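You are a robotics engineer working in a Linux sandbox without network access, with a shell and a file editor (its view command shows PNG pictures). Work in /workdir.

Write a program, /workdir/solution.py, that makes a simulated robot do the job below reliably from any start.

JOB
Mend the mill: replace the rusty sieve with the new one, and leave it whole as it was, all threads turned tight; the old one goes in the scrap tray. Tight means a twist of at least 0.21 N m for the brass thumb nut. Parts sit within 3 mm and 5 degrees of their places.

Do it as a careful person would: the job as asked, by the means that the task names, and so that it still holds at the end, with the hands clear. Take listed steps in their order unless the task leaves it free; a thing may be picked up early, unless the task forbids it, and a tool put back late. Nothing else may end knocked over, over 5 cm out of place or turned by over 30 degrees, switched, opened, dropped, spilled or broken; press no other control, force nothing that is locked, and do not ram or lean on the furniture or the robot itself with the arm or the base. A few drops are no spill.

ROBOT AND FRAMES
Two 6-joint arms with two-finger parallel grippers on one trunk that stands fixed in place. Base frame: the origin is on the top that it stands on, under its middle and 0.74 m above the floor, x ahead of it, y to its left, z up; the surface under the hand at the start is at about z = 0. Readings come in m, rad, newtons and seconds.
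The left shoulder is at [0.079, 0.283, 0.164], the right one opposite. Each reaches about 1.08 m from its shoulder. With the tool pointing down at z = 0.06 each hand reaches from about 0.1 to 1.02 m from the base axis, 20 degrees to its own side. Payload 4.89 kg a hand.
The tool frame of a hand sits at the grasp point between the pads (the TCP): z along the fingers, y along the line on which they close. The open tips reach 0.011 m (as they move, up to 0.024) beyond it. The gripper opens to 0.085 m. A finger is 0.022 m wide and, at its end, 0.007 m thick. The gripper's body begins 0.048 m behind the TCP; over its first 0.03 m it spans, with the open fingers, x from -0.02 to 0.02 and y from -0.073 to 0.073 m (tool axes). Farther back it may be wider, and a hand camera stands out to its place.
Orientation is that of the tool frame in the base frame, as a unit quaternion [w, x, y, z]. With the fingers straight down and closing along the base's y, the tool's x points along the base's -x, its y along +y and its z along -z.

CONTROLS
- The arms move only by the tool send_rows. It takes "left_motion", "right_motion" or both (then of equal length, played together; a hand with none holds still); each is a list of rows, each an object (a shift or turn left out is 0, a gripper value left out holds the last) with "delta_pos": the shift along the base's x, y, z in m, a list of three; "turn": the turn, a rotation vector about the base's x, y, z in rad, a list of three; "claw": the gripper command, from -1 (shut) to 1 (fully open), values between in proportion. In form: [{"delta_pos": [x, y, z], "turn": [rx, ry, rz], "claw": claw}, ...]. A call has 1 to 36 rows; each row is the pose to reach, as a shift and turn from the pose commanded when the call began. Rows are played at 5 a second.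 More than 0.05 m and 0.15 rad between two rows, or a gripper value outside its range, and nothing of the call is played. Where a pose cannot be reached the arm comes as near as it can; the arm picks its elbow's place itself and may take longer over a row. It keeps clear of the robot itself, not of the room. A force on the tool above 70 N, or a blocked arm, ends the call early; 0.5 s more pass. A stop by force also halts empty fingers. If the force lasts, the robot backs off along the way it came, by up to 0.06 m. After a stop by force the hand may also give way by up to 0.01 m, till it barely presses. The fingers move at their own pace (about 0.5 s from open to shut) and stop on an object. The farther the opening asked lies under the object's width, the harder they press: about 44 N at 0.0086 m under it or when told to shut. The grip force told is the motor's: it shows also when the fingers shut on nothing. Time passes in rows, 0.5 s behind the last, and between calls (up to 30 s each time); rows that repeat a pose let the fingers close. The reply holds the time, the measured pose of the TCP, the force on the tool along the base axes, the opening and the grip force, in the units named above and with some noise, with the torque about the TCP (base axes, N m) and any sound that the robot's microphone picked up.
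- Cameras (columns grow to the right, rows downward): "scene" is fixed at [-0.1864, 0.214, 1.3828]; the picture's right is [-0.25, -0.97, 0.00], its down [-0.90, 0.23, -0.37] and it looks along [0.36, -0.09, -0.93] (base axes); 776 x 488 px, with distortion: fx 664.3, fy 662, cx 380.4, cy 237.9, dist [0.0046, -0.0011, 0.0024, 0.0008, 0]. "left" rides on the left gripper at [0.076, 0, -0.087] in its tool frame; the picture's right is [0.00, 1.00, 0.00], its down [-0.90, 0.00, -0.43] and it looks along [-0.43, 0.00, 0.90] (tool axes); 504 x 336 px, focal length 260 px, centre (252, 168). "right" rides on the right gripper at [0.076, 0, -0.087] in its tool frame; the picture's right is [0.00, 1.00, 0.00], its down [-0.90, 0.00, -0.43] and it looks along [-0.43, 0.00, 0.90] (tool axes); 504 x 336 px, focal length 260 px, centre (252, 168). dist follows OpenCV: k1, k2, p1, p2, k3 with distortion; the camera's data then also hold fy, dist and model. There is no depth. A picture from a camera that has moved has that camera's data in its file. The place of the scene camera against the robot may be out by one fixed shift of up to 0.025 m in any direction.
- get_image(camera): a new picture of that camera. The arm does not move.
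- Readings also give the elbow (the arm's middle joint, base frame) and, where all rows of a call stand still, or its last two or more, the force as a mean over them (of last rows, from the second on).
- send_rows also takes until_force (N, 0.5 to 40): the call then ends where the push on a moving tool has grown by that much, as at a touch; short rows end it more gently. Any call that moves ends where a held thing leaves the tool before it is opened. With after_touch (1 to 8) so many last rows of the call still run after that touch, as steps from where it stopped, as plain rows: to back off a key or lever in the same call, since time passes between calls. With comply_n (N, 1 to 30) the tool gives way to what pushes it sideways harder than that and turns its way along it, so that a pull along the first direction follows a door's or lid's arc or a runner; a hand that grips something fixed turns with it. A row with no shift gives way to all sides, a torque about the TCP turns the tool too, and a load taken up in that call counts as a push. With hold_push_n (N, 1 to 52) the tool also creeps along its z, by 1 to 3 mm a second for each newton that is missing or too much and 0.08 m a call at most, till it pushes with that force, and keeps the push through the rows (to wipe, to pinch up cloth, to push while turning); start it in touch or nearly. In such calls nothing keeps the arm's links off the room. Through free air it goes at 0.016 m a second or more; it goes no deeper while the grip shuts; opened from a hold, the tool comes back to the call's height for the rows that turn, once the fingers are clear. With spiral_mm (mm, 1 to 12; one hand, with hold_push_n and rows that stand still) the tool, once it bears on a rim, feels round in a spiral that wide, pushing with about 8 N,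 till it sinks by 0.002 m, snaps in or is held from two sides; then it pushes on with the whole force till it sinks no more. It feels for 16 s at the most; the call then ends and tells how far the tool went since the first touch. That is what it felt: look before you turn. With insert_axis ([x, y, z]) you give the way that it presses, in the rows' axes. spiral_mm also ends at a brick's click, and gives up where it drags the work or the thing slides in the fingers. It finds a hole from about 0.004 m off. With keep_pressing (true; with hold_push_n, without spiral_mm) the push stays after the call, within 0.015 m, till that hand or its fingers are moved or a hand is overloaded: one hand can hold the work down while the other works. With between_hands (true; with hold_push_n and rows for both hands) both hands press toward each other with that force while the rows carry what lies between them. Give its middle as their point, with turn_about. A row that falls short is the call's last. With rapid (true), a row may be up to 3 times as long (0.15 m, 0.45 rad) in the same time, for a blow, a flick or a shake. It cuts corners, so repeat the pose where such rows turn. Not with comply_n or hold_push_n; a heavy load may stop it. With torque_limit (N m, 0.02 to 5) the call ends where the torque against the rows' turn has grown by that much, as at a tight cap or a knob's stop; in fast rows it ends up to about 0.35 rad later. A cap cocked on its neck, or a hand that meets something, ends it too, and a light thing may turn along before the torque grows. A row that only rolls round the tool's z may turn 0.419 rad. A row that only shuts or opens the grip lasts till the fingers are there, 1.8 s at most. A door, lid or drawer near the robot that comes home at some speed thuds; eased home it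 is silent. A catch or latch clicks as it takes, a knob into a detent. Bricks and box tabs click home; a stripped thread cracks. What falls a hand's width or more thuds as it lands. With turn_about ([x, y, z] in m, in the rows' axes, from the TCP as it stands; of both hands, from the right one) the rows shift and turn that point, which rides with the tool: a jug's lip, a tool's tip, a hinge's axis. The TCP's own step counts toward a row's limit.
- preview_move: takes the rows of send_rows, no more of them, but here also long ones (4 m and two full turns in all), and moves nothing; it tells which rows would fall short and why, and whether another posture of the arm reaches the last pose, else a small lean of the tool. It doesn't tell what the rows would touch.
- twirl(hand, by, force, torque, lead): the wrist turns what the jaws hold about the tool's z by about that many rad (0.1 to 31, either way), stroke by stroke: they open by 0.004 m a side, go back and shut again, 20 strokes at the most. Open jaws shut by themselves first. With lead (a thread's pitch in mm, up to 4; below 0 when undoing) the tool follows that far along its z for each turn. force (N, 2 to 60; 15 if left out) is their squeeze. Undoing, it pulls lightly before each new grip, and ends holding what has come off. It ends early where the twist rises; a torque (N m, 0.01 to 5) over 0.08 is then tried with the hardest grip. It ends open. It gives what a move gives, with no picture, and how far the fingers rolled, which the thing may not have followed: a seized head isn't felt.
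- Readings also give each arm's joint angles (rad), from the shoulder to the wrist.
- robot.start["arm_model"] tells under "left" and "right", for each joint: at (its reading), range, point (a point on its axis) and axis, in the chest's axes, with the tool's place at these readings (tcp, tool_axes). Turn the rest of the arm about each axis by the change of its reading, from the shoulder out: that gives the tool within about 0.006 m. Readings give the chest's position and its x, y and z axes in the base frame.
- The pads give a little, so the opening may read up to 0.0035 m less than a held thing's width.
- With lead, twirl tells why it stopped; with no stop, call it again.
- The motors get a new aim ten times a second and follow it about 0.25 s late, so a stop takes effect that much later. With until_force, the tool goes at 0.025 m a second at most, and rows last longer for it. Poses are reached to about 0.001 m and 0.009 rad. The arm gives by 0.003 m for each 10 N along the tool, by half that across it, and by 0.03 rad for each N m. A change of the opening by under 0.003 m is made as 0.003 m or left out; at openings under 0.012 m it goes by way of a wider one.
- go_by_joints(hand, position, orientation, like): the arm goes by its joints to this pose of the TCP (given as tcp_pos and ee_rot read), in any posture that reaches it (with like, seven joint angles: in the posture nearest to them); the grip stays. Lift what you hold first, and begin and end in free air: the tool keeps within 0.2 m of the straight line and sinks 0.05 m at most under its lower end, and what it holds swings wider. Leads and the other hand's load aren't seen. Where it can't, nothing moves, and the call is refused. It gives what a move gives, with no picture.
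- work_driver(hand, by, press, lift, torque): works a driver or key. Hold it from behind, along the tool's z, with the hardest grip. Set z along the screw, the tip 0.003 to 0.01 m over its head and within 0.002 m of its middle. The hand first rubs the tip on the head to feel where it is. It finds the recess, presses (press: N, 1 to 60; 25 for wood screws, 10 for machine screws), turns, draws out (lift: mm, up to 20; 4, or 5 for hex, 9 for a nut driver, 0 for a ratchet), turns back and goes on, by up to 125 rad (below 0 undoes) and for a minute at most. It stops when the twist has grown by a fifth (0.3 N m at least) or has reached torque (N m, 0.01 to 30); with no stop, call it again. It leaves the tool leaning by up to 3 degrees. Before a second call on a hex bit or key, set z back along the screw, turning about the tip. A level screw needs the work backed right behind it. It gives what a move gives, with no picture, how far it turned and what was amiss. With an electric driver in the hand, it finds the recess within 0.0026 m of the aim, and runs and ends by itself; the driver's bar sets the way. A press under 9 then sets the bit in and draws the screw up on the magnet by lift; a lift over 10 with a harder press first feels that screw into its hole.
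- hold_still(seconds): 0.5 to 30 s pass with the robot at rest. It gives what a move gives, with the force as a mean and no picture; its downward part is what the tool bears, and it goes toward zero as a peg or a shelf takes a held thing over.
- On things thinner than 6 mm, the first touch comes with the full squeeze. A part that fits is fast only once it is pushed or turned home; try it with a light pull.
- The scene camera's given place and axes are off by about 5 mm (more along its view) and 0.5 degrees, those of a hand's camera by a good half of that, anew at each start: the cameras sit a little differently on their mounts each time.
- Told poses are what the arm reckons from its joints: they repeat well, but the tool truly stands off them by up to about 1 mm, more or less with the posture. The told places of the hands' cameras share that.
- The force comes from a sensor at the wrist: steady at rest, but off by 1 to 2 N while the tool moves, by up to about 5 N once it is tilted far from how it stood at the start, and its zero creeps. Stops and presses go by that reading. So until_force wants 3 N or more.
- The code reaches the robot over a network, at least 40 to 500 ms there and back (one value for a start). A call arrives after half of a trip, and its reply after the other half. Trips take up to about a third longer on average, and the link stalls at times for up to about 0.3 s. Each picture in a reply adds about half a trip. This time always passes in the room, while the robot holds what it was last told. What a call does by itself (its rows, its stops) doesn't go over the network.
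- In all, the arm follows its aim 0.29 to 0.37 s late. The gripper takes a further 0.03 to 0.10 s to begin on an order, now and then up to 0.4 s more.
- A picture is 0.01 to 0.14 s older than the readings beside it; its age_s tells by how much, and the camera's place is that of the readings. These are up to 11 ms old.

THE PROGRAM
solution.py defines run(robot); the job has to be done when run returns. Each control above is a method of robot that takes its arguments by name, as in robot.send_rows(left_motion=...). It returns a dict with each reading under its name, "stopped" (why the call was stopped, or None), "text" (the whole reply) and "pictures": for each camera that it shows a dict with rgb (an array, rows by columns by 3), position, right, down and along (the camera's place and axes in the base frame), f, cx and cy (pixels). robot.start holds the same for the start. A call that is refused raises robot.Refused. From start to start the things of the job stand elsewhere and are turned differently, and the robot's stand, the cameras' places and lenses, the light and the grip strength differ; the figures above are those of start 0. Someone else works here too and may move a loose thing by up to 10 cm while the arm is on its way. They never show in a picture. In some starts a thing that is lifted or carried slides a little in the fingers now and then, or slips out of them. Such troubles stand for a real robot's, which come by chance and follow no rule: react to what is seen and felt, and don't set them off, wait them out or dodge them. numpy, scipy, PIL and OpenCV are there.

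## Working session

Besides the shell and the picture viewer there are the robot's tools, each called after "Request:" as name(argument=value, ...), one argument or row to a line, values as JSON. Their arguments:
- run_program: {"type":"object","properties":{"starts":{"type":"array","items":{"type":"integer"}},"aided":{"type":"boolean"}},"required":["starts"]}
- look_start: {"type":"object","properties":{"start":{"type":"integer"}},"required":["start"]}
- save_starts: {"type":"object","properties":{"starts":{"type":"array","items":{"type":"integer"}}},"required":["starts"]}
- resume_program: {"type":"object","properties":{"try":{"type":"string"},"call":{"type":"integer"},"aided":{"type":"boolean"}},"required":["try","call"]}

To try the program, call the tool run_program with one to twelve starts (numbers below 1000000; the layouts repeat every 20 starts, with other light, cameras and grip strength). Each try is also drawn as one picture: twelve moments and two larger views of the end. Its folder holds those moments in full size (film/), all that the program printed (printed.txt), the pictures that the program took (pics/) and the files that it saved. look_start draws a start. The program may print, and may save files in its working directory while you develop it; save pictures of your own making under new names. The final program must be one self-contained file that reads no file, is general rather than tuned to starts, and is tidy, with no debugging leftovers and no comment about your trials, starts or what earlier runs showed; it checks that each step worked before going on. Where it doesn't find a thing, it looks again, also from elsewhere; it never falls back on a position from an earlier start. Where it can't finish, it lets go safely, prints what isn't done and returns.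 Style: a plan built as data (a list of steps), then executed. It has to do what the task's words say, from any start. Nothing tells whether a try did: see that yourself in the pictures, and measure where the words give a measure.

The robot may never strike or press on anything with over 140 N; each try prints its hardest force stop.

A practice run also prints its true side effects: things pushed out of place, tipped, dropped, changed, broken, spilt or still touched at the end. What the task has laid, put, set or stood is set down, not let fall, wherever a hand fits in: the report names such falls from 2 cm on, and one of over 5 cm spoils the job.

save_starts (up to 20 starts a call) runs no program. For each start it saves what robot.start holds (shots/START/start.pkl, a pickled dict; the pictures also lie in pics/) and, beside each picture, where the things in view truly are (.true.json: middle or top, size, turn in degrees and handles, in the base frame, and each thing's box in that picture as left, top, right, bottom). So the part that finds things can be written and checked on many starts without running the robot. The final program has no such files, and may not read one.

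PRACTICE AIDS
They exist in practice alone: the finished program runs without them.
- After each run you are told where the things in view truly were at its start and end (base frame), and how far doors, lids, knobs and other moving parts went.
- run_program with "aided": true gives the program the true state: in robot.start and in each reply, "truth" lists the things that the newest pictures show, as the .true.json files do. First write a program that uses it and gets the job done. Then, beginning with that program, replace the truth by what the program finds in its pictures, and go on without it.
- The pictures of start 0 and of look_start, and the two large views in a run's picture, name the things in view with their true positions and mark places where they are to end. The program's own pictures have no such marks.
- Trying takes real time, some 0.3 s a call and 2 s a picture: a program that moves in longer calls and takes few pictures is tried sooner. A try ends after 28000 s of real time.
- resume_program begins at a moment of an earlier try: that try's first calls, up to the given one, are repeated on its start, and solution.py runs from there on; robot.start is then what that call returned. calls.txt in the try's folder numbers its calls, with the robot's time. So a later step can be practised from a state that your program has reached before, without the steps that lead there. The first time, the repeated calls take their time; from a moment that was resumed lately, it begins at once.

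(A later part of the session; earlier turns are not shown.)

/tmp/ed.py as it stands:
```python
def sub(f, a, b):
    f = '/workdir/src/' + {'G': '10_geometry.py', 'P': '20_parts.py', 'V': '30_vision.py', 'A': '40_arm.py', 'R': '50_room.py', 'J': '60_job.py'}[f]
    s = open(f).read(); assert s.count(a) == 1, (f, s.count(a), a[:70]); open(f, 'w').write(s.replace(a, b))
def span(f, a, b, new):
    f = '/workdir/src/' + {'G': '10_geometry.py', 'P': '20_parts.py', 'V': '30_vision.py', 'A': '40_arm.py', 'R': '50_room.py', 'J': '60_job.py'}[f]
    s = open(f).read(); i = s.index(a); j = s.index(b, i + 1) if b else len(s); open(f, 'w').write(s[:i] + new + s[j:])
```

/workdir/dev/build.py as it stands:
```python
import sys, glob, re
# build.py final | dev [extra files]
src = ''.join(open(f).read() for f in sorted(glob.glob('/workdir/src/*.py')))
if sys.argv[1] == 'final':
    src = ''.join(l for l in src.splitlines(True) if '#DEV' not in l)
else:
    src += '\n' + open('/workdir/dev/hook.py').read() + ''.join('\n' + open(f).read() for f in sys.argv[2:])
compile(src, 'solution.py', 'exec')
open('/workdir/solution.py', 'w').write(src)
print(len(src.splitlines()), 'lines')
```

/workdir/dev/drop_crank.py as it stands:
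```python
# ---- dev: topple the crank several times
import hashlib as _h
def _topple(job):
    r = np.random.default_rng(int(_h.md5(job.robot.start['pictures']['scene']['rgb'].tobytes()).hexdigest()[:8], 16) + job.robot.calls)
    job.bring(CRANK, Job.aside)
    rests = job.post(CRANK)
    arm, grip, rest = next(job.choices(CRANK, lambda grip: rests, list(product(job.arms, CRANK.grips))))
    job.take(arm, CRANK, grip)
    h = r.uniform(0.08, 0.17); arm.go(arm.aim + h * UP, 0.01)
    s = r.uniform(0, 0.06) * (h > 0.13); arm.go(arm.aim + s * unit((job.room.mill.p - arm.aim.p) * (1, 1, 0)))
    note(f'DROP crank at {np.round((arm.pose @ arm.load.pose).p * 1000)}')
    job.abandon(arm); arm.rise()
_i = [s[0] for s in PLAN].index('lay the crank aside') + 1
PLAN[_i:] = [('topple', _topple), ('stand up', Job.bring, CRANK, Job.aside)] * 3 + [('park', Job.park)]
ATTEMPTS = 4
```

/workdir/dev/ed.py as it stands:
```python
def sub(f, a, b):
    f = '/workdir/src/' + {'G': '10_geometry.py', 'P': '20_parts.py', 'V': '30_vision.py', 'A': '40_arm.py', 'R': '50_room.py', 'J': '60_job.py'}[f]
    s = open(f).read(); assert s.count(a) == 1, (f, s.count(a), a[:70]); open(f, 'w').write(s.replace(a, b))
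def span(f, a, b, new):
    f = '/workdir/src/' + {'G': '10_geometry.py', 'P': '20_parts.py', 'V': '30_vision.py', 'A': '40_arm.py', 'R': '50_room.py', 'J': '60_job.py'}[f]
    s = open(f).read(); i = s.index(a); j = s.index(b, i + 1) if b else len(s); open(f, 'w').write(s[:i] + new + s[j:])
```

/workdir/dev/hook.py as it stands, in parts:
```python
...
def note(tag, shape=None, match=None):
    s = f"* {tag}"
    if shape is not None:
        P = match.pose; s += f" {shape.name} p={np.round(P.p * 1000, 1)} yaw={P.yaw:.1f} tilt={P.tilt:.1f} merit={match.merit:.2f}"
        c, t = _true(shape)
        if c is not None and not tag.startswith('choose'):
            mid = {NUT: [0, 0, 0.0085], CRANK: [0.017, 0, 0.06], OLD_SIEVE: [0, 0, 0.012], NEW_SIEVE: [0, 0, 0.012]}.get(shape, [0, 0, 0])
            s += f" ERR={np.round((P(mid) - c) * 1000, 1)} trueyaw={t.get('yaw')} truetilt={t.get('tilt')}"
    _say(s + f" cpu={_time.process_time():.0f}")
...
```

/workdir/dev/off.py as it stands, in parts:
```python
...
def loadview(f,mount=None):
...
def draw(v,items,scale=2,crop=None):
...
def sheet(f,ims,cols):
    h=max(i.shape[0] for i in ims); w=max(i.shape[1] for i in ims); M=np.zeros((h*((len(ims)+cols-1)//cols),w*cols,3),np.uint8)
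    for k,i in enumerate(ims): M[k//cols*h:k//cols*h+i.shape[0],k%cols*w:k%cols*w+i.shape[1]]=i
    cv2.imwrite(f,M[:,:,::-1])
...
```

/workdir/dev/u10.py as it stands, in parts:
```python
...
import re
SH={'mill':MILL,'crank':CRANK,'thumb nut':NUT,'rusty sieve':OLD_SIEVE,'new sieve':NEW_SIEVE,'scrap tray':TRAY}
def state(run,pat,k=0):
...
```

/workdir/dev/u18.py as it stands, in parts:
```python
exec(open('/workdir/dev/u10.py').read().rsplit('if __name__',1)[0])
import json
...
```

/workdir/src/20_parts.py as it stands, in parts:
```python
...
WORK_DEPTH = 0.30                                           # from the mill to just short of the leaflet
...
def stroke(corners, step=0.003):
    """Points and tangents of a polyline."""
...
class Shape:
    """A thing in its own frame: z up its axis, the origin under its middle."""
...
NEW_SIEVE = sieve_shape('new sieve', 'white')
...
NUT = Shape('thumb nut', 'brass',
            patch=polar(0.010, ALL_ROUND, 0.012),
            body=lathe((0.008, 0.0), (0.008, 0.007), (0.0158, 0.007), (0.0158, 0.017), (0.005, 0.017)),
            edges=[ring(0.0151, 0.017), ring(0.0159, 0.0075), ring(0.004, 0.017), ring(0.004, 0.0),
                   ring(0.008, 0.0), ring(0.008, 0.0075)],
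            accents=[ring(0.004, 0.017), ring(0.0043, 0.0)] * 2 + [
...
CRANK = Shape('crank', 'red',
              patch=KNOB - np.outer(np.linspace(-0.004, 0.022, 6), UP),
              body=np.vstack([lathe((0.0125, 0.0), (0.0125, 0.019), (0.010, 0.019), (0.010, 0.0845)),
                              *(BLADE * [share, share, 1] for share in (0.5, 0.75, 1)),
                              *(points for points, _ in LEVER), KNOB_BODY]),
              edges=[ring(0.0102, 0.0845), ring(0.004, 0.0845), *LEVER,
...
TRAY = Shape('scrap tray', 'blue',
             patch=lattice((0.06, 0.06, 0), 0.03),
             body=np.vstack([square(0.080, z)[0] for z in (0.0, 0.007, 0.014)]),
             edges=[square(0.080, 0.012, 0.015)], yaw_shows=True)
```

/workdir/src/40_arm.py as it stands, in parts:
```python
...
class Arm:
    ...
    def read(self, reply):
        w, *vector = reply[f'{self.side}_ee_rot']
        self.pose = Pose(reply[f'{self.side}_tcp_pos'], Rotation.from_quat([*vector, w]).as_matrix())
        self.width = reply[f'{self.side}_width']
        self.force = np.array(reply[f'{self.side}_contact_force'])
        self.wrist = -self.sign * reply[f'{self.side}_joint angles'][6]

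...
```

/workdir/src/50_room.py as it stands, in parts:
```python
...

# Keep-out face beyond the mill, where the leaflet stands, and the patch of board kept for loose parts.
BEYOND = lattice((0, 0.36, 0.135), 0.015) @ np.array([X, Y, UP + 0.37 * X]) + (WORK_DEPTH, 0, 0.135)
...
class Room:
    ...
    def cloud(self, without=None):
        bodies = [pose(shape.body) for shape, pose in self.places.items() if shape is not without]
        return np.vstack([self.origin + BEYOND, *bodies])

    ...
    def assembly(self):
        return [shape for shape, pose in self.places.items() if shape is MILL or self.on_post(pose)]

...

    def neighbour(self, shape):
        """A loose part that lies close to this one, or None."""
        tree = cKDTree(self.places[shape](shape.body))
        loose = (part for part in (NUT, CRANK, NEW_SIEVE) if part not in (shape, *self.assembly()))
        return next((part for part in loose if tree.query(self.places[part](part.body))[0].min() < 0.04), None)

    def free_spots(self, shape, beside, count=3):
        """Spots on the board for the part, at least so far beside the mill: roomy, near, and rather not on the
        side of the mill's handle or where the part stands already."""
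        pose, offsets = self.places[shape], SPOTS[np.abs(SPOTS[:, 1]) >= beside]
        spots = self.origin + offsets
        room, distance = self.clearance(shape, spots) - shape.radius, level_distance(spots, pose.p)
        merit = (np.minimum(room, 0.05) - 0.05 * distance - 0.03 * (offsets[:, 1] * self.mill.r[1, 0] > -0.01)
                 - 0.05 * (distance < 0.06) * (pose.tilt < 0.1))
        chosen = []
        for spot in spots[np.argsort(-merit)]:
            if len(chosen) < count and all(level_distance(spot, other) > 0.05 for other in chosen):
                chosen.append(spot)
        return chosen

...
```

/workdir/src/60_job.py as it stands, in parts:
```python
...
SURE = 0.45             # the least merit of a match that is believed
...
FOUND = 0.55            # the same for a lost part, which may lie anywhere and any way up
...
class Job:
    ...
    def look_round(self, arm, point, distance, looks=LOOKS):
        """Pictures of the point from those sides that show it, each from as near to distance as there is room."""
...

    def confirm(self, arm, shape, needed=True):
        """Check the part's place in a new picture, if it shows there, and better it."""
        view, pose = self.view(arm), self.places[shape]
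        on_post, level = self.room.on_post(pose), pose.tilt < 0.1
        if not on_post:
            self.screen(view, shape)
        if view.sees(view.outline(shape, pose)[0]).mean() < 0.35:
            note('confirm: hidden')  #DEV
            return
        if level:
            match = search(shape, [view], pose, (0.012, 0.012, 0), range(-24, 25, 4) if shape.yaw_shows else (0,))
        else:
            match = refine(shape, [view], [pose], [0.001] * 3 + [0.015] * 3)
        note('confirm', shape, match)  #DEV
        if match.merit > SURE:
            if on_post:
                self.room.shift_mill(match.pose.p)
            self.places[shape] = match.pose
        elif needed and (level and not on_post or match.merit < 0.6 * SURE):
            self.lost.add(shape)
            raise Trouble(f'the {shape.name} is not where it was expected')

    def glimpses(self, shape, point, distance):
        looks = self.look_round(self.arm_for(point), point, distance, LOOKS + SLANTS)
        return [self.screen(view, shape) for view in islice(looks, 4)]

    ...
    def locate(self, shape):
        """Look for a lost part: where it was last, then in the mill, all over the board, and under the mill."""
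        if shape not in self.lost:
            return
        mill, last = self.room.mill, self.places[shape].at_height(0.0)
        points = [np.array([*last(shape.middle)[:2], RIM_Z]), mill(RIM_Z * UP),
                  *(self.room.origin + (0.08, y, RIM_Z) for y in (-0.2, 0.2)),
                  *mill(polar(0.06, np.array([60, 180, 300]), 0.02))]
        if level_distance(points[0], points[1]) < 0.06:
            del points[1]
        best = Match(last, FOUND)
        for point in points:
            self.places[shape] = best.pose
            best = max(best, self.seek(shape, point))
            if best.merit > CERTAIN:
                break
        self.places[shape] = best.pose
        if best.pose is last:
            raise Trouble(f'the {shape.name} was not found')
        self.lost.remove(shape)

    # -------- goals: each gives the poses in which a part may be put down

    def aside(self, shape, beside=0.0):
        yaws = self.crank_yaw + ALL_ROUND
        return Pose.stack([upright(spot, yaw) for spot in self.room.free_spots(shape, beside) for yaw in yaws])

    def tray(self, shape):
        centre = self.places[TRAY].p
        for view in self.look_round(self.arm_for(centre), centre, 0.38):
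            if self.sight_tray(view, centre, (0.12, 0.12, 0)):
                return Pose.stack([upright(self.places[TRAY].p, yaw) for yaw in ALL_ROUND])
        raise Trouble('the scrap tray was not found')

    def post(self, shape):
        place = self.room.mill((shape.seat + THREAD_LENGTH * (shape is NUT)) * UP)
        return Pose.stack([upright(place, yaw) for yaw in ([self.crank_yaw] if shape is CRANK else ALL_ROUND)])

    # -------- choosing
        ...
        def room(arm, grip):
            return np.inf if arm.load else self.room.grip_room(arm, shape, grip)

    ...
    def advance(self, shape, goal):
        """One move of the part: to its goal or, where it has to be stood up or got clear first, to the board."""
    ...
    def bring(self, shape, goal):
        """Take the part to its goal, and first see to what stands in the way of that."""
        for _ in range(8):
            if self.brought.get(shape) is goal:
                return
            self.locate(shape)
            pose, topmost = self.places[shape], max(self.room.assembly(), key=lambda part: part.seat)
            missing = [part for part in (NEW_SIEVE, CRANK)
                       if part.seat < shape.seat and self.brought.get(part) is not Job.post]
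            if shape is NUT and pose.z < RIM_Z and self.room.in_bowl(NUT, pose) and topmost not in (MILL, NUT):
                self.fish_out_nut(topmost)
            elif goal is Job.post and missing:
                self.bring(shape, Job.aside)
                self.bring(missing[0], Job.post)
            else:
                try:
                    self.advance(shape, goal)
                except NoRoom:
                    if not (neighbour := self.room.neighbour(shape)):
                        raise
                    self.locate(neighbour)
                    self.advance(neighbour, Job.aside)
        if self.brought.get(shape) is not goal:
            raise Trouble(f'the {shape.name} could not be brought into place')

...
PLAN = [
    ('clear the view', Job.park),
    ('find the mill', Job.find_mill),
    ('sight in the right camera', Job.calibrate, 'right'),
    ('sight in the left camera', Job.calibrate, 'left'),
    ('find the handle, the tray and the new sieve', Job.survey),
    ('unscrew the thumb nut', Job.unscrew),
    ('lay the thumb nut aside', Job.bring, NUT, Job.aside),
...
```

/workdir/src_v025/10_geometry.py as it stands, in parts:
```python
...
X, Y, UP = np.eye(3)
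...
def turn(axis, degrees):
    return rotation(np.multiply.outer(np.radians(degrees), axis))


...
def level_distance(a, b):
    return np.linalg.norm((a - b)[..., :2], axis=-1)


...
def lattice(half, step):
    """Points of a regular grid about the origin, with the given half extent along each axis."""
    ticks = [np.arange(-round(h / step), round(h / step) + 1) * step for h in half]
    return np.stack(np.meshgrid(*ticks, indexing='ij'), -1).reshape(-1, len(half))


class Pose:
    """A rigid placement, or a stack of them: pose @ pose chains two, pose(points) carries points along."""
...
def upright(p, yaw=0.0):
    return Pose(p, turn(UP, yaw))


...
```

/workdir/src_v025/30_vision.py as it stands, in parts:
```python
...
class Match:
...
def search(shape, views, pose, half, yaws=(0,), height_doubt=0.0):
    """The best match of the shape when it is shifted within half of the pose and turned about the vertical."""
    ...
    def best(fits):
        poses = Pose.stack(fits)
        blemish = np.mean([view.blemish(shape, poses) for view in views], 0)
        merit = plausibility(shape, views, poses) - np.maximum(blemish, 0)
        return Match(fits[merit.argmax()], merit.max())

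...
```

View /tmp/s.png

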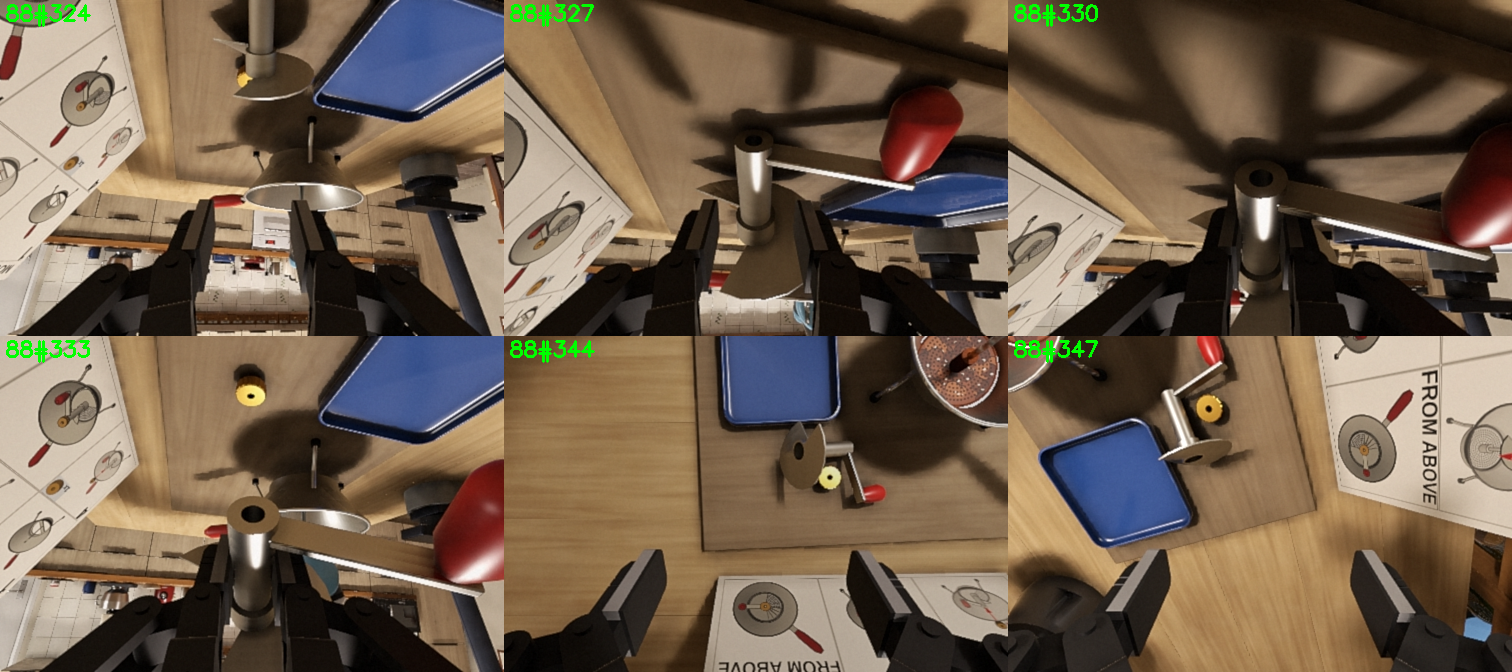

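```bash
cd /workdir; python3 - <<'EOF'
import sys; sys.path.insert(0,'dev')
from ed import *
open('src/20_parts.py','a').write('''
# The leaflet leans back, with the middle of its foot at the origin.
SHEET = Pose(r=turn(Y, -60)) @ Pose((0.1485, 0, 0))
LEAFLET = Shape('leaflet', 'white',
                patch=SHEET(lattice((0.14, 0.20, 0), 0.04)),
                body=SHEET(lattice((0.15, 0.21, 0), 0.01) + 0.003 * UP),
                edges=[stroke(SHEET(np.array([(1, 1, 0), (1, -1, 0), (-1, -1, 0), (-1, 1, 0), (1, 1, 0)])
                                    * (0.1485, 0.21, 0)), 0.01)], yaw_shows=True)
''')
sub('R',"""# Keep-out face beyond the mill, where the leaflet stands, and the patch of board kept for loose parts.""",
"""# Keep-out face beyond the mill, and the patch of board kept for loose parts.""")
sub('R',"""        bodies = [pose(shape.body) for shape, pose in self.places.items() if shape is not without]
        return np.vstack([self.origin + BEYOND, *bodies])""","""        \"\"\"Points on all things. The keep-out face lies before the leaflet, or behind it once that was seen.\"\"\"
        bodies = [pose(shape.body) for shape, pose in self.places.items() if shape is not without]
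        return np.vstack([self.origin + BEYOND + 0.12 * X * (LEAFLET in self.places), *bodies])""")
span('R','    def neighbour(self','    def free_spots','''    def neighbours(self, shape, gap):
        """The loose parts that lie within the gap of this one."""
        tree = cKDTree(self.places[shape](shape.body))
        loose = (part for part in (NUT, CRANK, NEW_SIEVE) if part not in (shape, *self.assembly()))
        return [part for part in loose if tree.query(self.places[part](part.body))[0].min() < gap]

''')
sub('J',"""                    if not (neighbour := self.room.neighbour(shape)):
                        raise
                    self.locate(neighbour)
                    self.advance(neighbour, Job.aside)
""","""                    if not (neighbours := self.room.neighbours(shape, 0.04)):
                        raise
                    self.locate(neighbours[0])
                    self.advance(neighbours[0], Job.aside)
""")
sub('J',"""    def confirm(self, arm""","""    def sight_leaflet(self):
        foot = Pose(self.room.origin + (WORK_DEPTH - 0.035) * X)
        views = list(self.look_round(self.left, foot(0.07 * X + 0.1 * UP), 0.5, [(-30, 0), (-30, -15)]))
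        match = search(LEAFLET, views, foot, (0.03, 0.2, 0), yaws=range(-4, 5, 2)) if views else Match(foot, 0.0)
        note('leaflet', LEAFLET, match)  #DEV
        if match.merit > SURE:
            self.places[LEAFLET] = match.pose

    def confirm(self, arm""")
sub('J',"""        self.lost.remove(shape)

    # -------- goals""","""        self.lost.remove(shape)
        if level_distance(best.pose.p, last.p) > 0.02:
            for other in self.room.neighbours(shape, 0.2):
                self.recheck(other)

    def recheck(self, shape):
        \"\"\"See whether the part still lies where it lay, as one that fell may have knocked it away.\"\"\"
        pose = self.places[shape]
        if shape not in self.lost and (views := self.glimpses(shape, pose(shape.middle), 0.27)):
            match = search(shape, views, pose, (0.006, 0.006, 0))
            note('recheck', shape, match)  #DEV
            if match.merit > FOUND:
                self.places[shape] = match.pose
            else:
                self.lost.add(shape)
                with suppress(Trouble):
                    self.locate(shape)

    # -------- goals""")
sub('J',"""    ('unscrew the thumb nut',""","""    ('see where the leaflet stands', Job.sight_leaflet),
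    ('unscrew the thumb nut',""")
s=open('dev/hook.py').read()
s=s.replace("NEW_SIEVE: [0, 0, 0.012]}","NEW_SIEVE: [0, 0, 0.012], LEAFLET: [0.0965, 0, 0.133]}"); open('dev/hook.py','w').write(s)
s=open('dev/u10.py').read(); s=s.replace("'scrap tray':TRAY}","'scrap tray':TRAY,'leaflet':LEAFLET}"); open('dev/u10.py','w').write(s)
EOF
cat > dev/only_leaf.py <<'EOF'
PLAN[:] = [s for s in PLAN[:6] if 'right camera' not in s[0] and 'tray' not in s[0]]
EOF
python3 dev/build.py dev dev/only_leaf.py
```

```text
1717 lines
```

Request:
run_program(
  starts=[90,91,92,93,89],
  aided=true,
)

```text
start 90: the program ran to its end; ended at 41 s after 23 calls; force stops 0; side effects: none; picture: runs/028_start90/film.png
truly, at the start (base frame, m): vegetable mill bowl middle [0.315, 0.013, 0.085], turned -88.0 degrees; new sieve middle [0.239, 0.177, 0.024], turned -88.0 degrees; mill crank middle [0.293, -0.028, 0.114], turned -88.0 degrees; brass thumb nut middle [0.292, -0.011, 0.146], turned -88.0 degrees; rusty sieve middle [0.292, -0.011, 0.06], turned -88.0 degrees; scrap top [0.276, -0.237, 0.016], turned -88.0 degrees; leaflet middle [0.666, -0.066, 0.133], turned -90.0 degrees; cheese mill crank middle [0.892, -0.345, 0.28], turned to -0.0 degrees (shut 0.0, open 360.0); cheese mill middle [0.885, -0.338, 0.245], turned 90.0 degrees; cheese dish middle [0.885, -0.25, 0.14], turned 90.0 degrees; mill board middle [0.352, -0.009, 0.006], turned -88.0 degrees
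truly, at the end (base frame, m): vegetable mill bowl middle [0.315, 0.013, 0.085], turned -88.0 degrees; new sieve middle [0.239, 0.177, 0.024], turned -88.0 degrees; mill crank middle [0.293, -0.028, 0.114], turned -88.0 degrees; brass thumb nut middle [0.292, -0.011, 0.146], turned -88.0 degrees; rusty sieve middle [0.292, -0.011, 0.06], turned -88.0 degrees; scrap top [0.276, -0.237, 0.016], turned -88.0 degrees; mill board middle [0.352, -0.009, 0.006], turned -88.0 degrees; scrap tray middle [0.276, -0.237, 0.021], turned -88.0 degrees; leaflet middle [0.666, -0.066, 0.133], turned -90.0 degrees
truly, parts that move: cheese mill crank turns from 0 (shut) to 360 (open) degrees: -0 at the start, -0 to -0 on the way, -0 at the end
The mill is mended.

start 91: the program ran to its end; ended at 36 s after 23 calls; force stops 0; side effects: none; picture: runs/028_start91/film.png
truly, at the start (base frame, m): vegetable mill bowl middle [0.311, 0.049, 0.085], turned -89.0 degrees; new sieve middle [0.241, 0.214, 0.024], turned -89.0 degrees; mill crank middle [0.287, 0.007, 0.114], turned -89.0 degrees; brass thumb nut middle [0.287, 0.024, 0.146], turned -89.0 degrees; rusty sieve middle [0.287, 0.024, 0.06], turned -89.0 degrees; scrap top [0.264, -0.201, 0.016], turned -89.0 degrees; leaflet middle [0.646, -0.024, 0.133], turned -92.0 degrees; cheese mill middle [0.885, -0.338, 0.245], turned 90.0 degrees
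truly, at the end (base frame, m): vegetable mill bowl middle [0.311, 0.049, 0.085], turned -89.0 degrees; new sieve middle [0.241, 0.214, 0.024], turned -89.0 degrees; mill crank middle [0.287, 0.007, 0.114], turned -89.0 degrees; brass thumb nut middle [0.287, 0.024, 0.146], turned -89.0 degrees; rusty sieve middle [0.287, 0.024, 0.06], turned -89.0 degrees; scrap top [0.264, -0.201, 0.016], turned -89.0 degrees; mill board middle [0.347, 0.025, 0.006], turned -89.0 degrees; leaflet middle [0.646, -0.024, 0.133], turned -92.0 degrees; scrap tray middle [0.264, -0.201, 0.021], turned -89.0 degrees
The mill is mended.

start 92: the program ran to its end; ended at 43 s after 23 calls; force stops 0; side effects: none; picture: runs/028_start92/film.png
truly, at the start (base frame, m): vegetable mill bowl middle [0.311, 0.025, 0.085], turned -92.0 degrees; new sieve middle [0.249, 0.194, 0.024], turned -92.0 degrees; mill crank middle [0.286, -0.015, 0.114], turned -92.0 degrees; brass thumb nut middle [0.286, 0.002, 0.146], turned -92.0 degrees; rusty sieve middle [0.286, 0.002, 0.06], turned -92.0 degrees; cheese mill presser middle [0.875, -0.35, 0.352], slid to -0.0 (shut 0.0, open 0.038); cheese mill lid middle [0.896, -0.35, 0.383], turned to -0.0 degrees (shut 0.0, open 100.0); cheese mill middle [0.885, -0.338, 0.245], turned 90.0 degrees; cheese dish middle [0.885, -0.25, 0.14], turned 90.0 degrees; leaflet middle [0.662, 0.007, 0.133], turned -89.0 degrees; nutcracker lever middle [0.857, -0.515, 0.286], turned to 0.0 degrees (shut 0.0, open 77.0); spinner lid middle [0.947, -0.04, 0.243], turned to -0.0 degrees (shut 0.0, open 95.0); salad spinner middle [0.937, -0.04, 0.174], turned 90.0 degrees; spinner basket middle [0.945, -0.04, 0.164], turned to -0.0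 degrees (shut 0.0, open 360.0)
truly, at the end (base frame, m): vegetable mill bowl middle [0.311, 0.025, 0.085], turned -92.0 degrees; new sieve middle [0.249, 0.194, 0.024], turned -92.0 degrees; mill crank middle [0.286, -0.015, 0.114], turned -92.0 degrees; brass thumb nut middle [0.286, 0.002, 0.146], turned -92.0 degrees; rusty sieve middle [0.286, 0.002, 0.06], turned -92.0 degrees; scrap top [0.252, -0.221, 0.016], turned -92.0 degrees; mill board middle [0.346, 0.0, 0.006], turned -92.0 degrees; leaflet middle [0.662, 0.007, 0.133], turned -89.0 degrees; scrap tray middle [0.252, -0.221, 0.021], turned -92.0 degrees
truly, parts that move: cheese mill presser slides from 0 (shut) to 38 (open) mm: -0 at the start, -0 to -0 on the way, -0 at the end; cheese mill lid turns from 0 (shut) to 100 (open) degrees: -0 at the start, -0 to -0 on the way, -0 at the end; nutcracker lever turns from 0 (shut) to 77 (open) degrees: 0 at the start, 0 to 0 on the way, 0 at the end; spinner lid turns from 0 (shut) to 95 (open) degrees: -0 at the start, -0 to -0 on the way, -0 at the end; spinner basket turns from 0 (shut) to 360 (open) degrees: -0 at the start, -0 to -0 on the way, -0 at the end
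The mill is mended.

start 93: the program ran to its end; ended at 41 s after 23 calls; force stops 0; side effects: none; picture: runs/028_start93/film.png
truly, at the start (base frame, m): vegetable mill bowl middle [0.259, 0.049, 0.085], turned -90.0 degrees; new sieve middle [0.19, 0.215, 0.024], turned -90.0 degrees; mill crank middle [0.235, 0.008, 0.114], turned -90.0 degrees; brass thumb nut middle [0.235, 0.025, 0.146], turned -90.0 degrees; rusty sieve middle [0.235, 0.025, 0.06], turned -90.0 degrees; scrap top [0.21, -0.2, 0.016], turned -90.0 degrees; cheese mill middle [0.835, -0.238, 0.245], turned 90.0 degrees; leaflet middle [0.594, 0.086, 0.133], turned -87.0 degrees; cheese dish middle [0.835, -0.15, 0.14], turned 90.0 degrees; spinner crank middle [0.895, 0.108, 0.282], turned to -0.0 degrees (shut 0.0, open 360.0)
truly, at the end (base frame, m): vegetable mill bowl middle [0.259, 0.049, 0.085], turned -90.0 degrees; new sieve middle [0.19, 0.215, 0.024], turned -90.0 degrees; mill crank middle [0.235, 0.008, 0.114], turned -90.0 degrees; brass thumb nut middle [0.235, 0.025, 0.146], turned -90.0 degrees; rusty sieve middle [0.235, 0.025, 0.06], turned -90.0 degrees; scrap top [0.21, -0.2, 0.016], turned -90.0 degrees; nutcracker lever middle [0.807, -0.415, 0.286], turned to 0.0 degrees (shut 0.0, open 77.0); mill board middle [0.295, 0.025, 0.006], turned -90.0 degrees; leaflet middle [0.594, 0.086, 0.133], turned -87.0 degrees
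truly, parts that move: spinner crank turns from 0 (shut) to 360 (open) degrees: -0 at the start, -0 to -0 on the way, -0 at the end; nutcracker lever turns from 0 (shut) to 77 (open) degrees: 0 at the start, 0 to 0 on the way, 0 at the end
The mill is mended.

start 89: the program ran to its end; ended at 37 s after 23 calls; force stops 0; side effects: none; picture: runs/028_start89/film.png
truly, at the start (base frame, m): vegetable mill bowl middle [0.311, 0.046, 0.085], turned -91.0 degrees; new sieve middle [0.245, 0.213, 0.024], turned -91.0 degrees; mill crank middle [0.286, 0.006, 0.114], turned -91.0 degrees; brass thumb nut middle [0.287, 0.023, 0.146], turned -91.0 degrees; rusty sieve middle [0.287, 0.023, 0.06], turned -91.0 degrees; scrap top [0.258, -0.202, 0.016], turned -91.0 degrees; leaflet middle [0.66, -0.123, 0.133], turned -88.0 degrees; cheese mill middle [0.885, -0.338, 0.245], turned 90.0 degrees; cheese dish middle [0.885, -0.25, 0.14], turned 90.0 degrees; scrap tray middle [0.258, -0.202, 0.021], turned -91.0 degrees; mill board middle [0.347, 0.022, 0.006], turned -91.0 degrees; spinner lid middle [0.947, -0.04, 0.243], turned to -0.0 degrees (shut 0.0, open 95.0)
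truly, at the end (base frame, m): vegetable mill bowl middle [0.311, 0.046, 0.085], turned -91.0 degrees; new sieve middle [0.245, 0.213, 0.024], turned -91.0 degrees; mill crank middle [0.286, 0.006, 0.114], turned -91.0 degrees; brass thumb nut middle [0.287, 0.023, 0.146], turned -91.0 degrees; rusty sieve middle [0.287, 0.023, 0.06], turned -91.0 degrees; scrap top [0.258, -0.202, 0.016], turned -91.0 degrees; mill board middle [0.347, 0.022, 0.006], turned -91.0 degrees; scrap tray middle [0.258, -0.202, 0.021], turned -91.0 degrees; leaflet middle [0.66, -0.123, 0.133], turned -88.0 degrees
truly, parts that move: spinner lid turns from 0 (shut) to 95 (open) degrees: -0 at the start, -0 to -0 on the way, -0 at the end
The mill is mended.
```

```bash
cd /workdir; grep -h '^\* leaflet\|preview' runs/028_start*/log.txt | cut -c1-170; cat > /tmp/x.py <<'EOF'
exec(open('/workdir/dev/off.py').read())
ims=[]
for run in ('90','93','89'):
  for f in sorted(glob.glob(f'runs/028_start{run}/*.pkl'))[-2:]:
    v=loadview(f); t=v.T.get('leaflet'); P=upright(np.r_[t['centre'][:2],0],t['yaw']+90)@Pose((-0.0965,0,0))
    ims.append(draw(v,[(LEAFLET,P)],1))
sheet('/tmp/s.png',ims,2)
EOF
python3 /tmp/x.py
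```

```text
* leaflet leaflet p=[ 562.7 -122.9    0. ] yaw=0.1 tilt=0.0 merit=0.85 ERR=[-0.8  0.4  0. ] trueyaw=-88.0 truetilt=0 cpu=2
* leaflet leaflet p=[567.1 -66.2   0. ] yaw=-0.9 tilt=0.0 merit=0.89 ERR=[-2.5 -1.8  0. ] trueyaw=-90.0 truetilt=0 cpu=3
* leaflet leaflet p=[551.2 -26.3   0. ] yaw=-1.7 tilt=0.0 merit=0.80 ERR=[ 1.6 -5.2  0. ] trueyaw=-92.0 truetilt=0 cpu=2
* leaflet leaflet p=[566.6   9.1   0. ] yaw=1.2 tilt=0.0 merit=0.78 ERR=[1.1 4.1 0. ] trueyaw=-89.0 truetilt=0 cpu=3
* leaflet leaflet p=[493.8  74.9   0. ] yaw=4.5 tilt=0.0 merit=0.81 ERR=[-4.  -3.5  0. ] trueyaw=-87.0 truetilt=0 cpu=3
```

View /tmp/s.png

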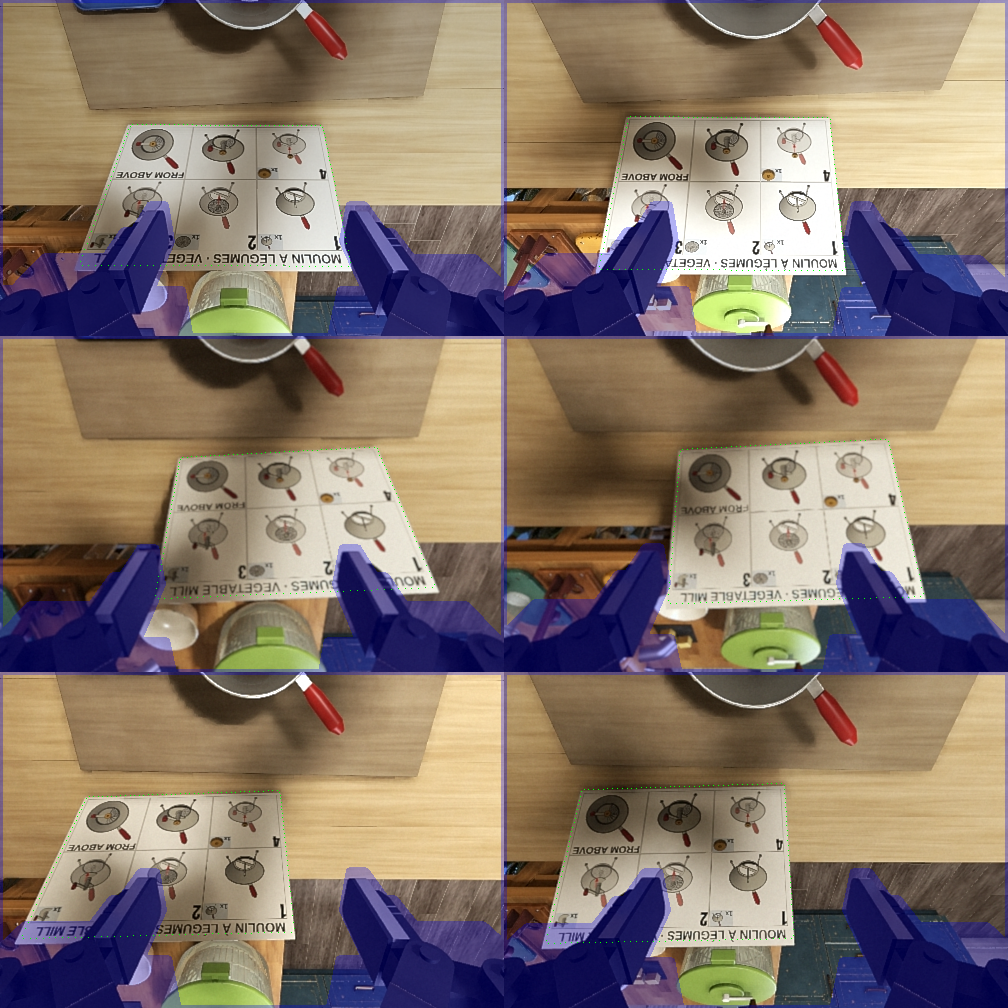

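```bash
cd /workdir; python3 - <<'EOF'
import sys; sys.path.insert(0,'dev')
from ed import *
sub('P',"lattice((0.15, 0.21, 0), 0.01) + 0.003 * UP","lattice((0.15, 0.22, 0), 0.01) + 0.004 * UP")
EOF
sed -i 's/ATTEMPTS = 4/ATTEMPTS = 4/' dev/drop_crank.py; python3 dev/build.py dev dev/drop_crank.py
```

```text
1731 lines
```

Request:
run_program(
  starts=[85,86,87,88,89,94,95,96],
  aided=true,
)

```text
start 85: the program ran to its end; ended at 1297 s after 724 calls; force stops 0; side effects: none; picture: runs/029_start85/film.png
truly, at the start (base frame, m): vegetable mill bowl middle [0.267, 0.079, 0.085], turned -91.0 degrees; new sieve middle [0.202, 0.247, 0.024], turned -91.0 degrees; mill crank middle [0.242, 0.039, 0.114], turned -91.0 degrees; brass thumb nut middle [0.242, 0.056, 0.146], turned -91.0 degrees; rusty sieve middle [0.242, 0.056, 0.06], turned -91.0 degrees; scrap top [0.212, -0.168, 0.016], turned -91.0 degrees; leaflet middle [0.599, 0.098, 0.133], turned -89.0 degrees; mill board middle [0.302, 0.055, 0.006], turned -91.0 degrees; scrap tray middle [0.212, -0.168, 0.021], turned -91.0 degrees; cheese mill middle [0.835, -0.288, 0.245], turned 90.0 degrees
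truly, at the end (base frame, m): vegetable mill bowl middle [0.266, 0.08, 0.085], turned -92.0 degrees; new sieve middle [0.201, 0.246, 0.024], turned -91.0 degrees; mill crank middle [0.202, 0.292, 0.035], turned 32.0 degrees; brass thumb nut middle [0.359, -0.13, 0.021], turned -52.0 degrees; rusty sieve middle [0.242, 0.057, 0.06], turned -92.0 degrees; nutcracker lever middle [0.807, -0.465, 0.286], turned to 0.0 degrees (shut 0.0, open 77.0)
truly, parts that move: nutcracker lever turns from 0 (shut) to 77 (open) degrees: 0 at the start, 0 to 0 on the way, 0 at the end; cheese mill crank turns from 0 (shut) to 360 (open) degrees: -0 at the start, -0 to -0 on the way, -0 at the end; spinner crank turns from 0 (shut) to 360 (open) degrees: -0 at the start, -0 to -0 on the way, -0 at the end
unscrew the thumb nut: the thumb nut slipped out of the fingers
topple: the crank slipped out of the fingers
topple: there is no room to move the new sieve
topple: there is no room to move the new sieve
topple: there is no room to move the new sieve
Not done: topple; stand up; topple; stand up; park

start 86: the program ran to its end; ended at 1349 s after 561 calls; force stops 0; side effects: none; picture: runs/029_start86/film.png
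truly, at the start (base frame, m): vegetable mill bowl middle [0.261, 0.035, 0.085], turned -92.0 degrees; new sieve middle [0.198, 0.203, 0.024], turned -92.0 degrees; mill crank middle [0.236, -0.005, 0.114], turned -92.0 degrees; brass thumb nut middle [0.236, 0.012, 0.146], turned -92.0 degrees; rusty sieve middle [0.236, 0.012, 0.06], turned -92.0 degrees; scrap top [0.203, -0.212, 0.016], turned -92.0 degrees; leaflet middle [0.614, 0.077, 0.133], turned -90.0 degrees; cheese mill middle [0.835, -0.288, 0.245], turned 90.0 degrees; cheese dish middle [0.835, -0.2, 0.14], turned 90.0 degrees; scrap tray middle [0.203, -0.212, 0.021], turned -92.0 degrees
truly, at the end (base frame, m): vegetable mill bowl middle [0.26, 0.035, 0.085], turned -92.0 degrees; new sieve middle [0.198, 0.203, 0.024], turned -92.0 degrees; mill crank middle [0.411, -0.24, 0.072], turned 26.0 degrees; brass thumb nut middle [0.351, -0.166, 0.021], turned 13.0 degrees; rusty sieve middle [0.235, 0.012, 0.06], turned -92.0 degrees; scrap top [0.202, -0.214, 0.016], turned -92.0 degrees; nutcracker lever middle [0.807, -0.465, 0.286], turned to 0.0 degrees (shut 0.0, open 77.0); cheese mill middle [0.835, -0.288, 0.245], turned 90.0 degrees
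truly, parts that move: nutcracker lever turns from 0 (shut) to 77 (open) degrees: 0 at the start, 0 to 0 on the way, 0 at the end; cheese mill crank turns from 0 (shut) to 360 (open) degrees: -0 at the start, -0 to -0 on the way, -0 at the end
The mill is mended.

start 87: the program ran to its end; ended at 653 s after 322 calls; force stops 0; side effects: none; picture: runs/029_start87/film.png
truly, at the start (base frame, m): vegetable mill bowl middle [0.309, 0.02, 0.085], turned -88.0 degrees; new sieve middle [0.234, 0.184, 0.024], turned -88.0 degrees; mill crank middle [0.286, -0.021, 0.114], turned -88.0 degrees; brass thumb nut middle [0.286, -0.004, 0.146], turned -88.0 degrees; rusty sieve middle [0.286, -0.004, 0.06], turned -88.0 degrees; scrap top [0.269, -0.23, 0.016], turned -88.0 degrees; leaflet middle [0.653, 0.01, 0.133], turned -91.0 degrees; cheese mill middle [0.885, -0.338, 0.245], turned 90.0 degrees; scrap tray middle [0.269, -0.23, 0.021], turned -88.0 degrees; cheese dish middle [0.885, -0.25, 0.14], turned 90.0 degrees; mill board middle [0.346, -0.002, 0.006], turned -88.0 degrees; spinner crank middle [0.945, 0.007, 0.282], turned to -0.0 degrees (shut 0.0, open 360.0)
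truly, at the end (base frame, m): vegetable mill bowl middle [0.309, 0.02, 0.085], turned -88.0 degrees; new sieve middle [0.234, 0.184, 0.024], turned -88.0 degrees; mill crank middle [0.333, -0.275, 0.037], turned 62.0 degrees; brass thumb nut middle [0.427, -0.181, 0.021], turned 34.0 degrees; rusty sieve middle [0.286, -0.004, 0.06], turned -88.0 degrees; scrap top [0.268, -0.23, 0.016], turned -88.0 degrees; scrap tray middle [0.268, -0.23, 0.021], turned -88.0 degrees
truly, parts that move: spinner crank turns from 0 (shut) to 360 (open) degrees: -0 at the start, -0 to -0 on the way, -0 at the end
topple: the crank slipped out of the fingers
topple: there is no room to move the crank
topple: there is no room to move the crank
topple: there is no room to move the crank
Not done: topple; stand up; topple; stand up; park

start 88: the program ran to its end; ended at 1154 s after 582 calls; force stops 0; side effects: none; picture: runs/029_start88/film.png
truly, at the start (base frame, m): vegetable mill bowl middle [0.316, 0.028, 0.085], turned -87.0 degrees; new sieve middle [0.24, 0.191, 0.024], turned -87.0 degrees; mill crank middle [0.294, -0.014, 0.114], turned -87.0 degrees; brass thumb nut middle [0.294, 0.003, 0.146], turned -87.0 degrees; rusty sieve middle [0.294, 0.003, 0.06], turned -87.0 degrees; scrap top [0.279, -0.222, 0.016], turned -87.0 degrees; leaflet middle [0.667, -0.098, 0.133], turned -90.0 degrees; cheese mill presser middle [0.875, -0.35, 0.352], slid to -0.0 (shut 0.0, open 0.038); cheese mill lid middle [0.896, -0.35, 0.383], turned to -0.0 degrees (shut 0.0, open 100.0); cheese mill middle [0.885, -0.338, 0.245], turned 90.0 degrees; scrap tray middle [0.279, -0.222, 0.021], turned -87.0 degrees; cheese dish middle [0.885, -0.25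, 0.14], turned 90.0 degrees
truly, at the end (base frame, m): vegetable mill bowl middle [0.315, 0.029, 0.085], turned -88.0 degrees; new sieve middle [0.24, 0.191, 0.024], turned -87.0 degrees; mill crank middle [0.475, -0.253, 0.072], turned 2.0 degrees; brass thumb nut middle [0.436, -0.154, 0.021], turned 36.0 degrees; rusty sieve middle [0.292, 0.004, 0.06], turned -88.0 degrees; scrap top [0.267, -0.221, 0.016], turned -82.0 degrees; scrap tray middle [0.267, -0.221, 0.021], turned -82.0 degrees
truly, parts that move: cheese mill presser slides from 0 (shut) to 38 (open) mm: -0 at the start, -0 to -0 on the way, -0 at the end; cheese mill lid turns from 0 (shut) to 100 (open) degrees: -0 at the start, -0 to -0 on the way, -0 at the end; spinner lid turns from 0 (shut) to 95 (open) degrees: -0 at the start, -0 to -0 on the way, -0 at the end; spinner basket turns from 0 (shut) to 360 (open) degrees: -0 at the start, -0 to -0 on the way, -0 at the end
stand up: the crank slipped out of the fingers
stand up: the crank slipped out of the fingers
The mill is mended.

start 89: the program ran to its end; ended at 791 s after 346 calls; force stops 0; side effects: none; picture: runs/029_start89/film.png
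truly, at the start (base frame, m): vegetable mill bowl middle [0.311, 0.046, 0.085], turned -91.0 degrees; new sieve middle [0.245, 0.213, 0.024], turned -91.0 degrees; mill crank middle [0.286, 0.006, 0.114], turned -91.0 degrees; brass thumb nut middle [0.287, 0.023, 0.146], turned -91.0 degrees; rusty sieve middle [0.287, 0.023, 0.06], turned -91.0 degrees; scrap top [0.258, -0.202, 0.016], turned -91.0 degrees; leaflet middle [0.66, -0.123, 0.133], turned -88.0 degrees; cheese mill middle [0.885, -0.338, 0.245], turned 90.0 degrees; cheese dish middle [0.885, -0.25, 0.14], turned 90.0 degrees; scrap tray middle [0.258, -0.202, 0.021], turned -91.0 degrees; mill board middle [0.347, 0.022, 0.006], turned -91.0 degrees; spinner lid middle [0.947, -0.04, 0.243], turned to -0.0 degrees (shut 0.0, open 95.0)
truly, at the end (base frame, m): vegetable mill bowl middle [0.31, 0.047, 0.085], turned -92.0 degrees; new sieve middle [0.245, 0.213, 0.024], turned -91.0 degrees; mill crank middle [0.489, -0.338, 0.022], turned 149.0 degrees; brass thumb nut middle [0.408, -0.157, 0.021], turned 13.0 degrees; rusty sieve middle [0.286, 0.023, 0.06], turned -92.0 degrees; scrap top [0.258, -0.202, 0.016], turned -91.0 degrees; scrap tray middle [0.258, -0.202, 0.021], turned -91.0 degrees
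truly, parts that move: spinner lid turns from 0 (shut) to 95 (open) degrees: -0 at the start, -0 to -0 on the way, -0 at the end; nutcracker lever turns from 0 (shut) to 77 (open) degrees: 0 at the start, 0 to 0 on the way, 0 at the end
stand up: the fingers did not get to the crank
stand up: the fingers did not get to the crank
stand up: the fingers did not get to the crank
stand up: the fingers did not get to the crank
Not done: stand up; topple; stand up; topple; stand up; park

start 94: the program ran to its end; ended at 1195 s after 569 calls; force stops 0; side effects: none; picture: runs/029_start94/film.png
truly, at the start (base frame, m): vegetable mill bowl middle [0.265, 0.062, 0.085], turned -92.0 degrees; new sieve middle [0.202, 0.231, 0.024], turned -92.0 degrees; mill crank middle [0.24, 0.022, 0.114], turned -92.0 degrees; brass thumb nut middle [0.24, 0.039, 0.146], turned -92.0 degrees; rusty sieve middle [0.24, 0.039, 0.06], turned -92.0 degrees; scrap top [0.208, -0.185, 0.016], turned -92.0 degrees; leaflet middle [0.601, -0.006, 0.133], turned -90.0 degrees
truly, at the end (base frame, m): vegetable mill bowl middle [0.265, 0.062, 0.085], turned -92.0 degrees; new sieve middle [0.202, 0.231, 0.024], turned -92.0 degrees; mill crank middle [0.479, -0.14, 0.026], turned -124.0 degrees; brass thumb nut middle [0.367, -0.13, 0.021], turned -14.0 degrees; rusty sieve middle [0.24, 0.039, 0.06], turned -92.0 degrees; nutcracker lever middle [0.807, -0.465, 0.286], turned to 0.0 degrees (shut 0.0, open 77.0); cheese mill middle [0.835, -0.288, 0.245], turned 90.0 degrees
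truly, parts that move: nutcracker lever turns from 0 (shut) to 77 (open) degrees: 0 at the start, 0 to 0 on the way, 0 at the end; cheese mill crank turns from 0 (shut) to 360 (open) degrees: -0 at the start, -0 to -0 on the way, -0 at the end; spinner lid turns from 0 (shut) to 95 (open) degrees: -0 at the start, -0 to -0 on the way, -0 at the end; spinner basket turns from 0 (shut) to 360 (open) degrees: -0 at the start, -0 to -0 on the way, -0 at the end; spinner crank turns from 0 (shut) to 360 (open) degrees: -0 at the start, -0 to -0 on the way, -0 at the end
topple: the crank slipped out of the fingers
stand up: the fingers did not get to the crank
stand up: the fingers did not get to the crank
stand up: the fingers did not get to the crank
stand up: the fingers did not get to the crank
Not done: stand up; topple; stand up; park

start 95: the program ran to its end; ended at 1490 s after 692 calls; force stops 0; side effects: none; picture: runs/029_start95/film.png
truly, at the start (base frame, m): vegetable mill bowl middle [0.317, 0.049, 0.085], turned -88.0 degrees; new sieve middle [0.242, 0.213, 0.024], turned -88.0 degrees; mill crank middle [0.295, 0.008, 0.114], turned -88.0 degrees; brass thumb nut middle [0.294, 0.025, 0.146], turned -88.0 degrees; rusty sieve middle [0.294, 0.025, 0.06], turned -88.0 degrees; leaflet middle [0.657, 0.017, 0.133], turned -88.0 degrees; cheese mill presser middle [0.875, -0.35, 0.352], slid to -0.0 (shut 0.0, open 0.038); cheese mill lid middle [0.896, -0.35, 0.383], turned to -0.0 degrees (shut 0.0, open 100.0); cheese mill middle [0.885, -0.338, 0.245], turned 90.0 degrees; cheese dish middle [0.885, -0.25, 0.14], turned 90.0 degrees; scrap tray middle [0.278, -0.201, 0.021], turned -88.0 degrees
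truly, at the end (base frame, m): vegetable mill bowl middle [0.316, 0.05, 0.085], turned -88.0 degrees; new sieve middle [0.242, 0.213, 0.024], turned -88.0 degrees; mill crank middle [0.471, -0.229, 0.072], turned 3.0 degrees; brass thumb nut middle [0.434, -0.144, 0.021], turned 42.0 degrees; rusty sieve middle [0.293, 0.025, 0.06], turned -88.0 degrees; scrap tray middle [0.278, -0.204, 0.021], turned -88.0 degrees
truly, parts that move: cheese mill presser slides from 0 (shut) to 38 (open) mm: -0 at the start, -0 to -0 on the way, -0 at the end; cheese mill lid turns from 0 (shut) to 100 (open) degrees: -0 at the start, -0 to -0 on the way, -0 at the end; spinner basket turns from 0 (shut) to 360 (open) degrees: -0 at the start, -0 to -0 on the way, -0 at the end; spinner lid turns from 0 (shut) to 95 (open) degrees: -0 at the start, -0 to -0 on the way, -0 at the end; nutcracker lever turns from 0 (shut) to 77 (open) degrees: 0 at the start, 0 to 0 on the way, 0 at the end; spinner crank turns from 0 (shut) to 360 (open) degrees: -0 at the start, -0 to -0 on the way, -0 at the end
The mill is mended.

start 96: the program ran to its end; ended at 1970 s after 772 calls; force stops 0; side effects: none; picture: runs/029_start96/film.png
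truly, at the start (base frame, m): vegetable mill bowl middle [0.263, 0.041, 0.085], turned -87.0 degrees; new sieve middle [0.185, 0.203, 0.024], turned -87.0 degrees; mill crank middle [0.241, -0.001, 0.114], turned -87.0 degrees; brass thumb nut middle [0.24, 0.016, 0.146], turned -87.0 degrees; rusty sieve middle [0.24, 0.016, 0.06], turned -87.0 degrees; scrap top [0.226, -0.21, 0.016], turned -87.0 degrees; leaflet middle [0.605, 0.03, 0.133], turned -90.0 degrees; cheese mill middle [0.835, -0.288, 0.245], turned 90.0 degrees; nutcracker lever middle [0.807, -0.465, 0.286], turned to 0.0 degrees (shut 0.0, open 77.0); cheese dish middle [0.835, -0.2, 0.14], turned 90.0 degrees; spinner crank middle [0.895, 0.058, 0.282], turned to -0.0 degrees (shut 0.0, open 360.0)
truly, at the end (base frame, m): vegetable mill bowl middle [0.263, 0.04, 0.085], turned -86.0 degrees; new sieve middle [0.185, 0.203, 0.024], turned -87.0 degrees; mill crank middle [0.443, 0.373, 0.022], turned -157.0 degrees; brass thumb nut middle [0.374, -0.165, 0.021], turned 23.0 degrees; rusty sieve middle [0.24, 0.015, 0.06], turned -86.0 degrees; nutcracker lever middle [0.807, -0.465, 0.286], turned to 0.0 degrees (shut 0.0, open 77.0); scrap tray middle [0.226, -0.21, 0.021], turned -87.0 degrees
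truly, parts that move: nutcracker lever turns from 0 (shut) to 77 (open) degrees: 0 at the start, 0 to 0 on the way, 0 at the end; spinner crank turns from 0 (shut) to 360 (open) degrees: -0 at the start, -0 to -0 on the way, -0 at the end; cheese mill crank turns from 0 (shut) to 360 (open) degrees: -0 at the start, -0 to -0 on the way, -0 at the end; cheese mill lid turns from 0 (shut) to 100 (open) degrees: -0 at the start, -0 to -0 on the way, -0 at the end
stand up: the crank slipped out of the fingers
stand up: the fingers did not get to the crank
stand up: the fingers did not get to the crank
stand up: the fingers did not get to the crank
Not done: stand up; park
```

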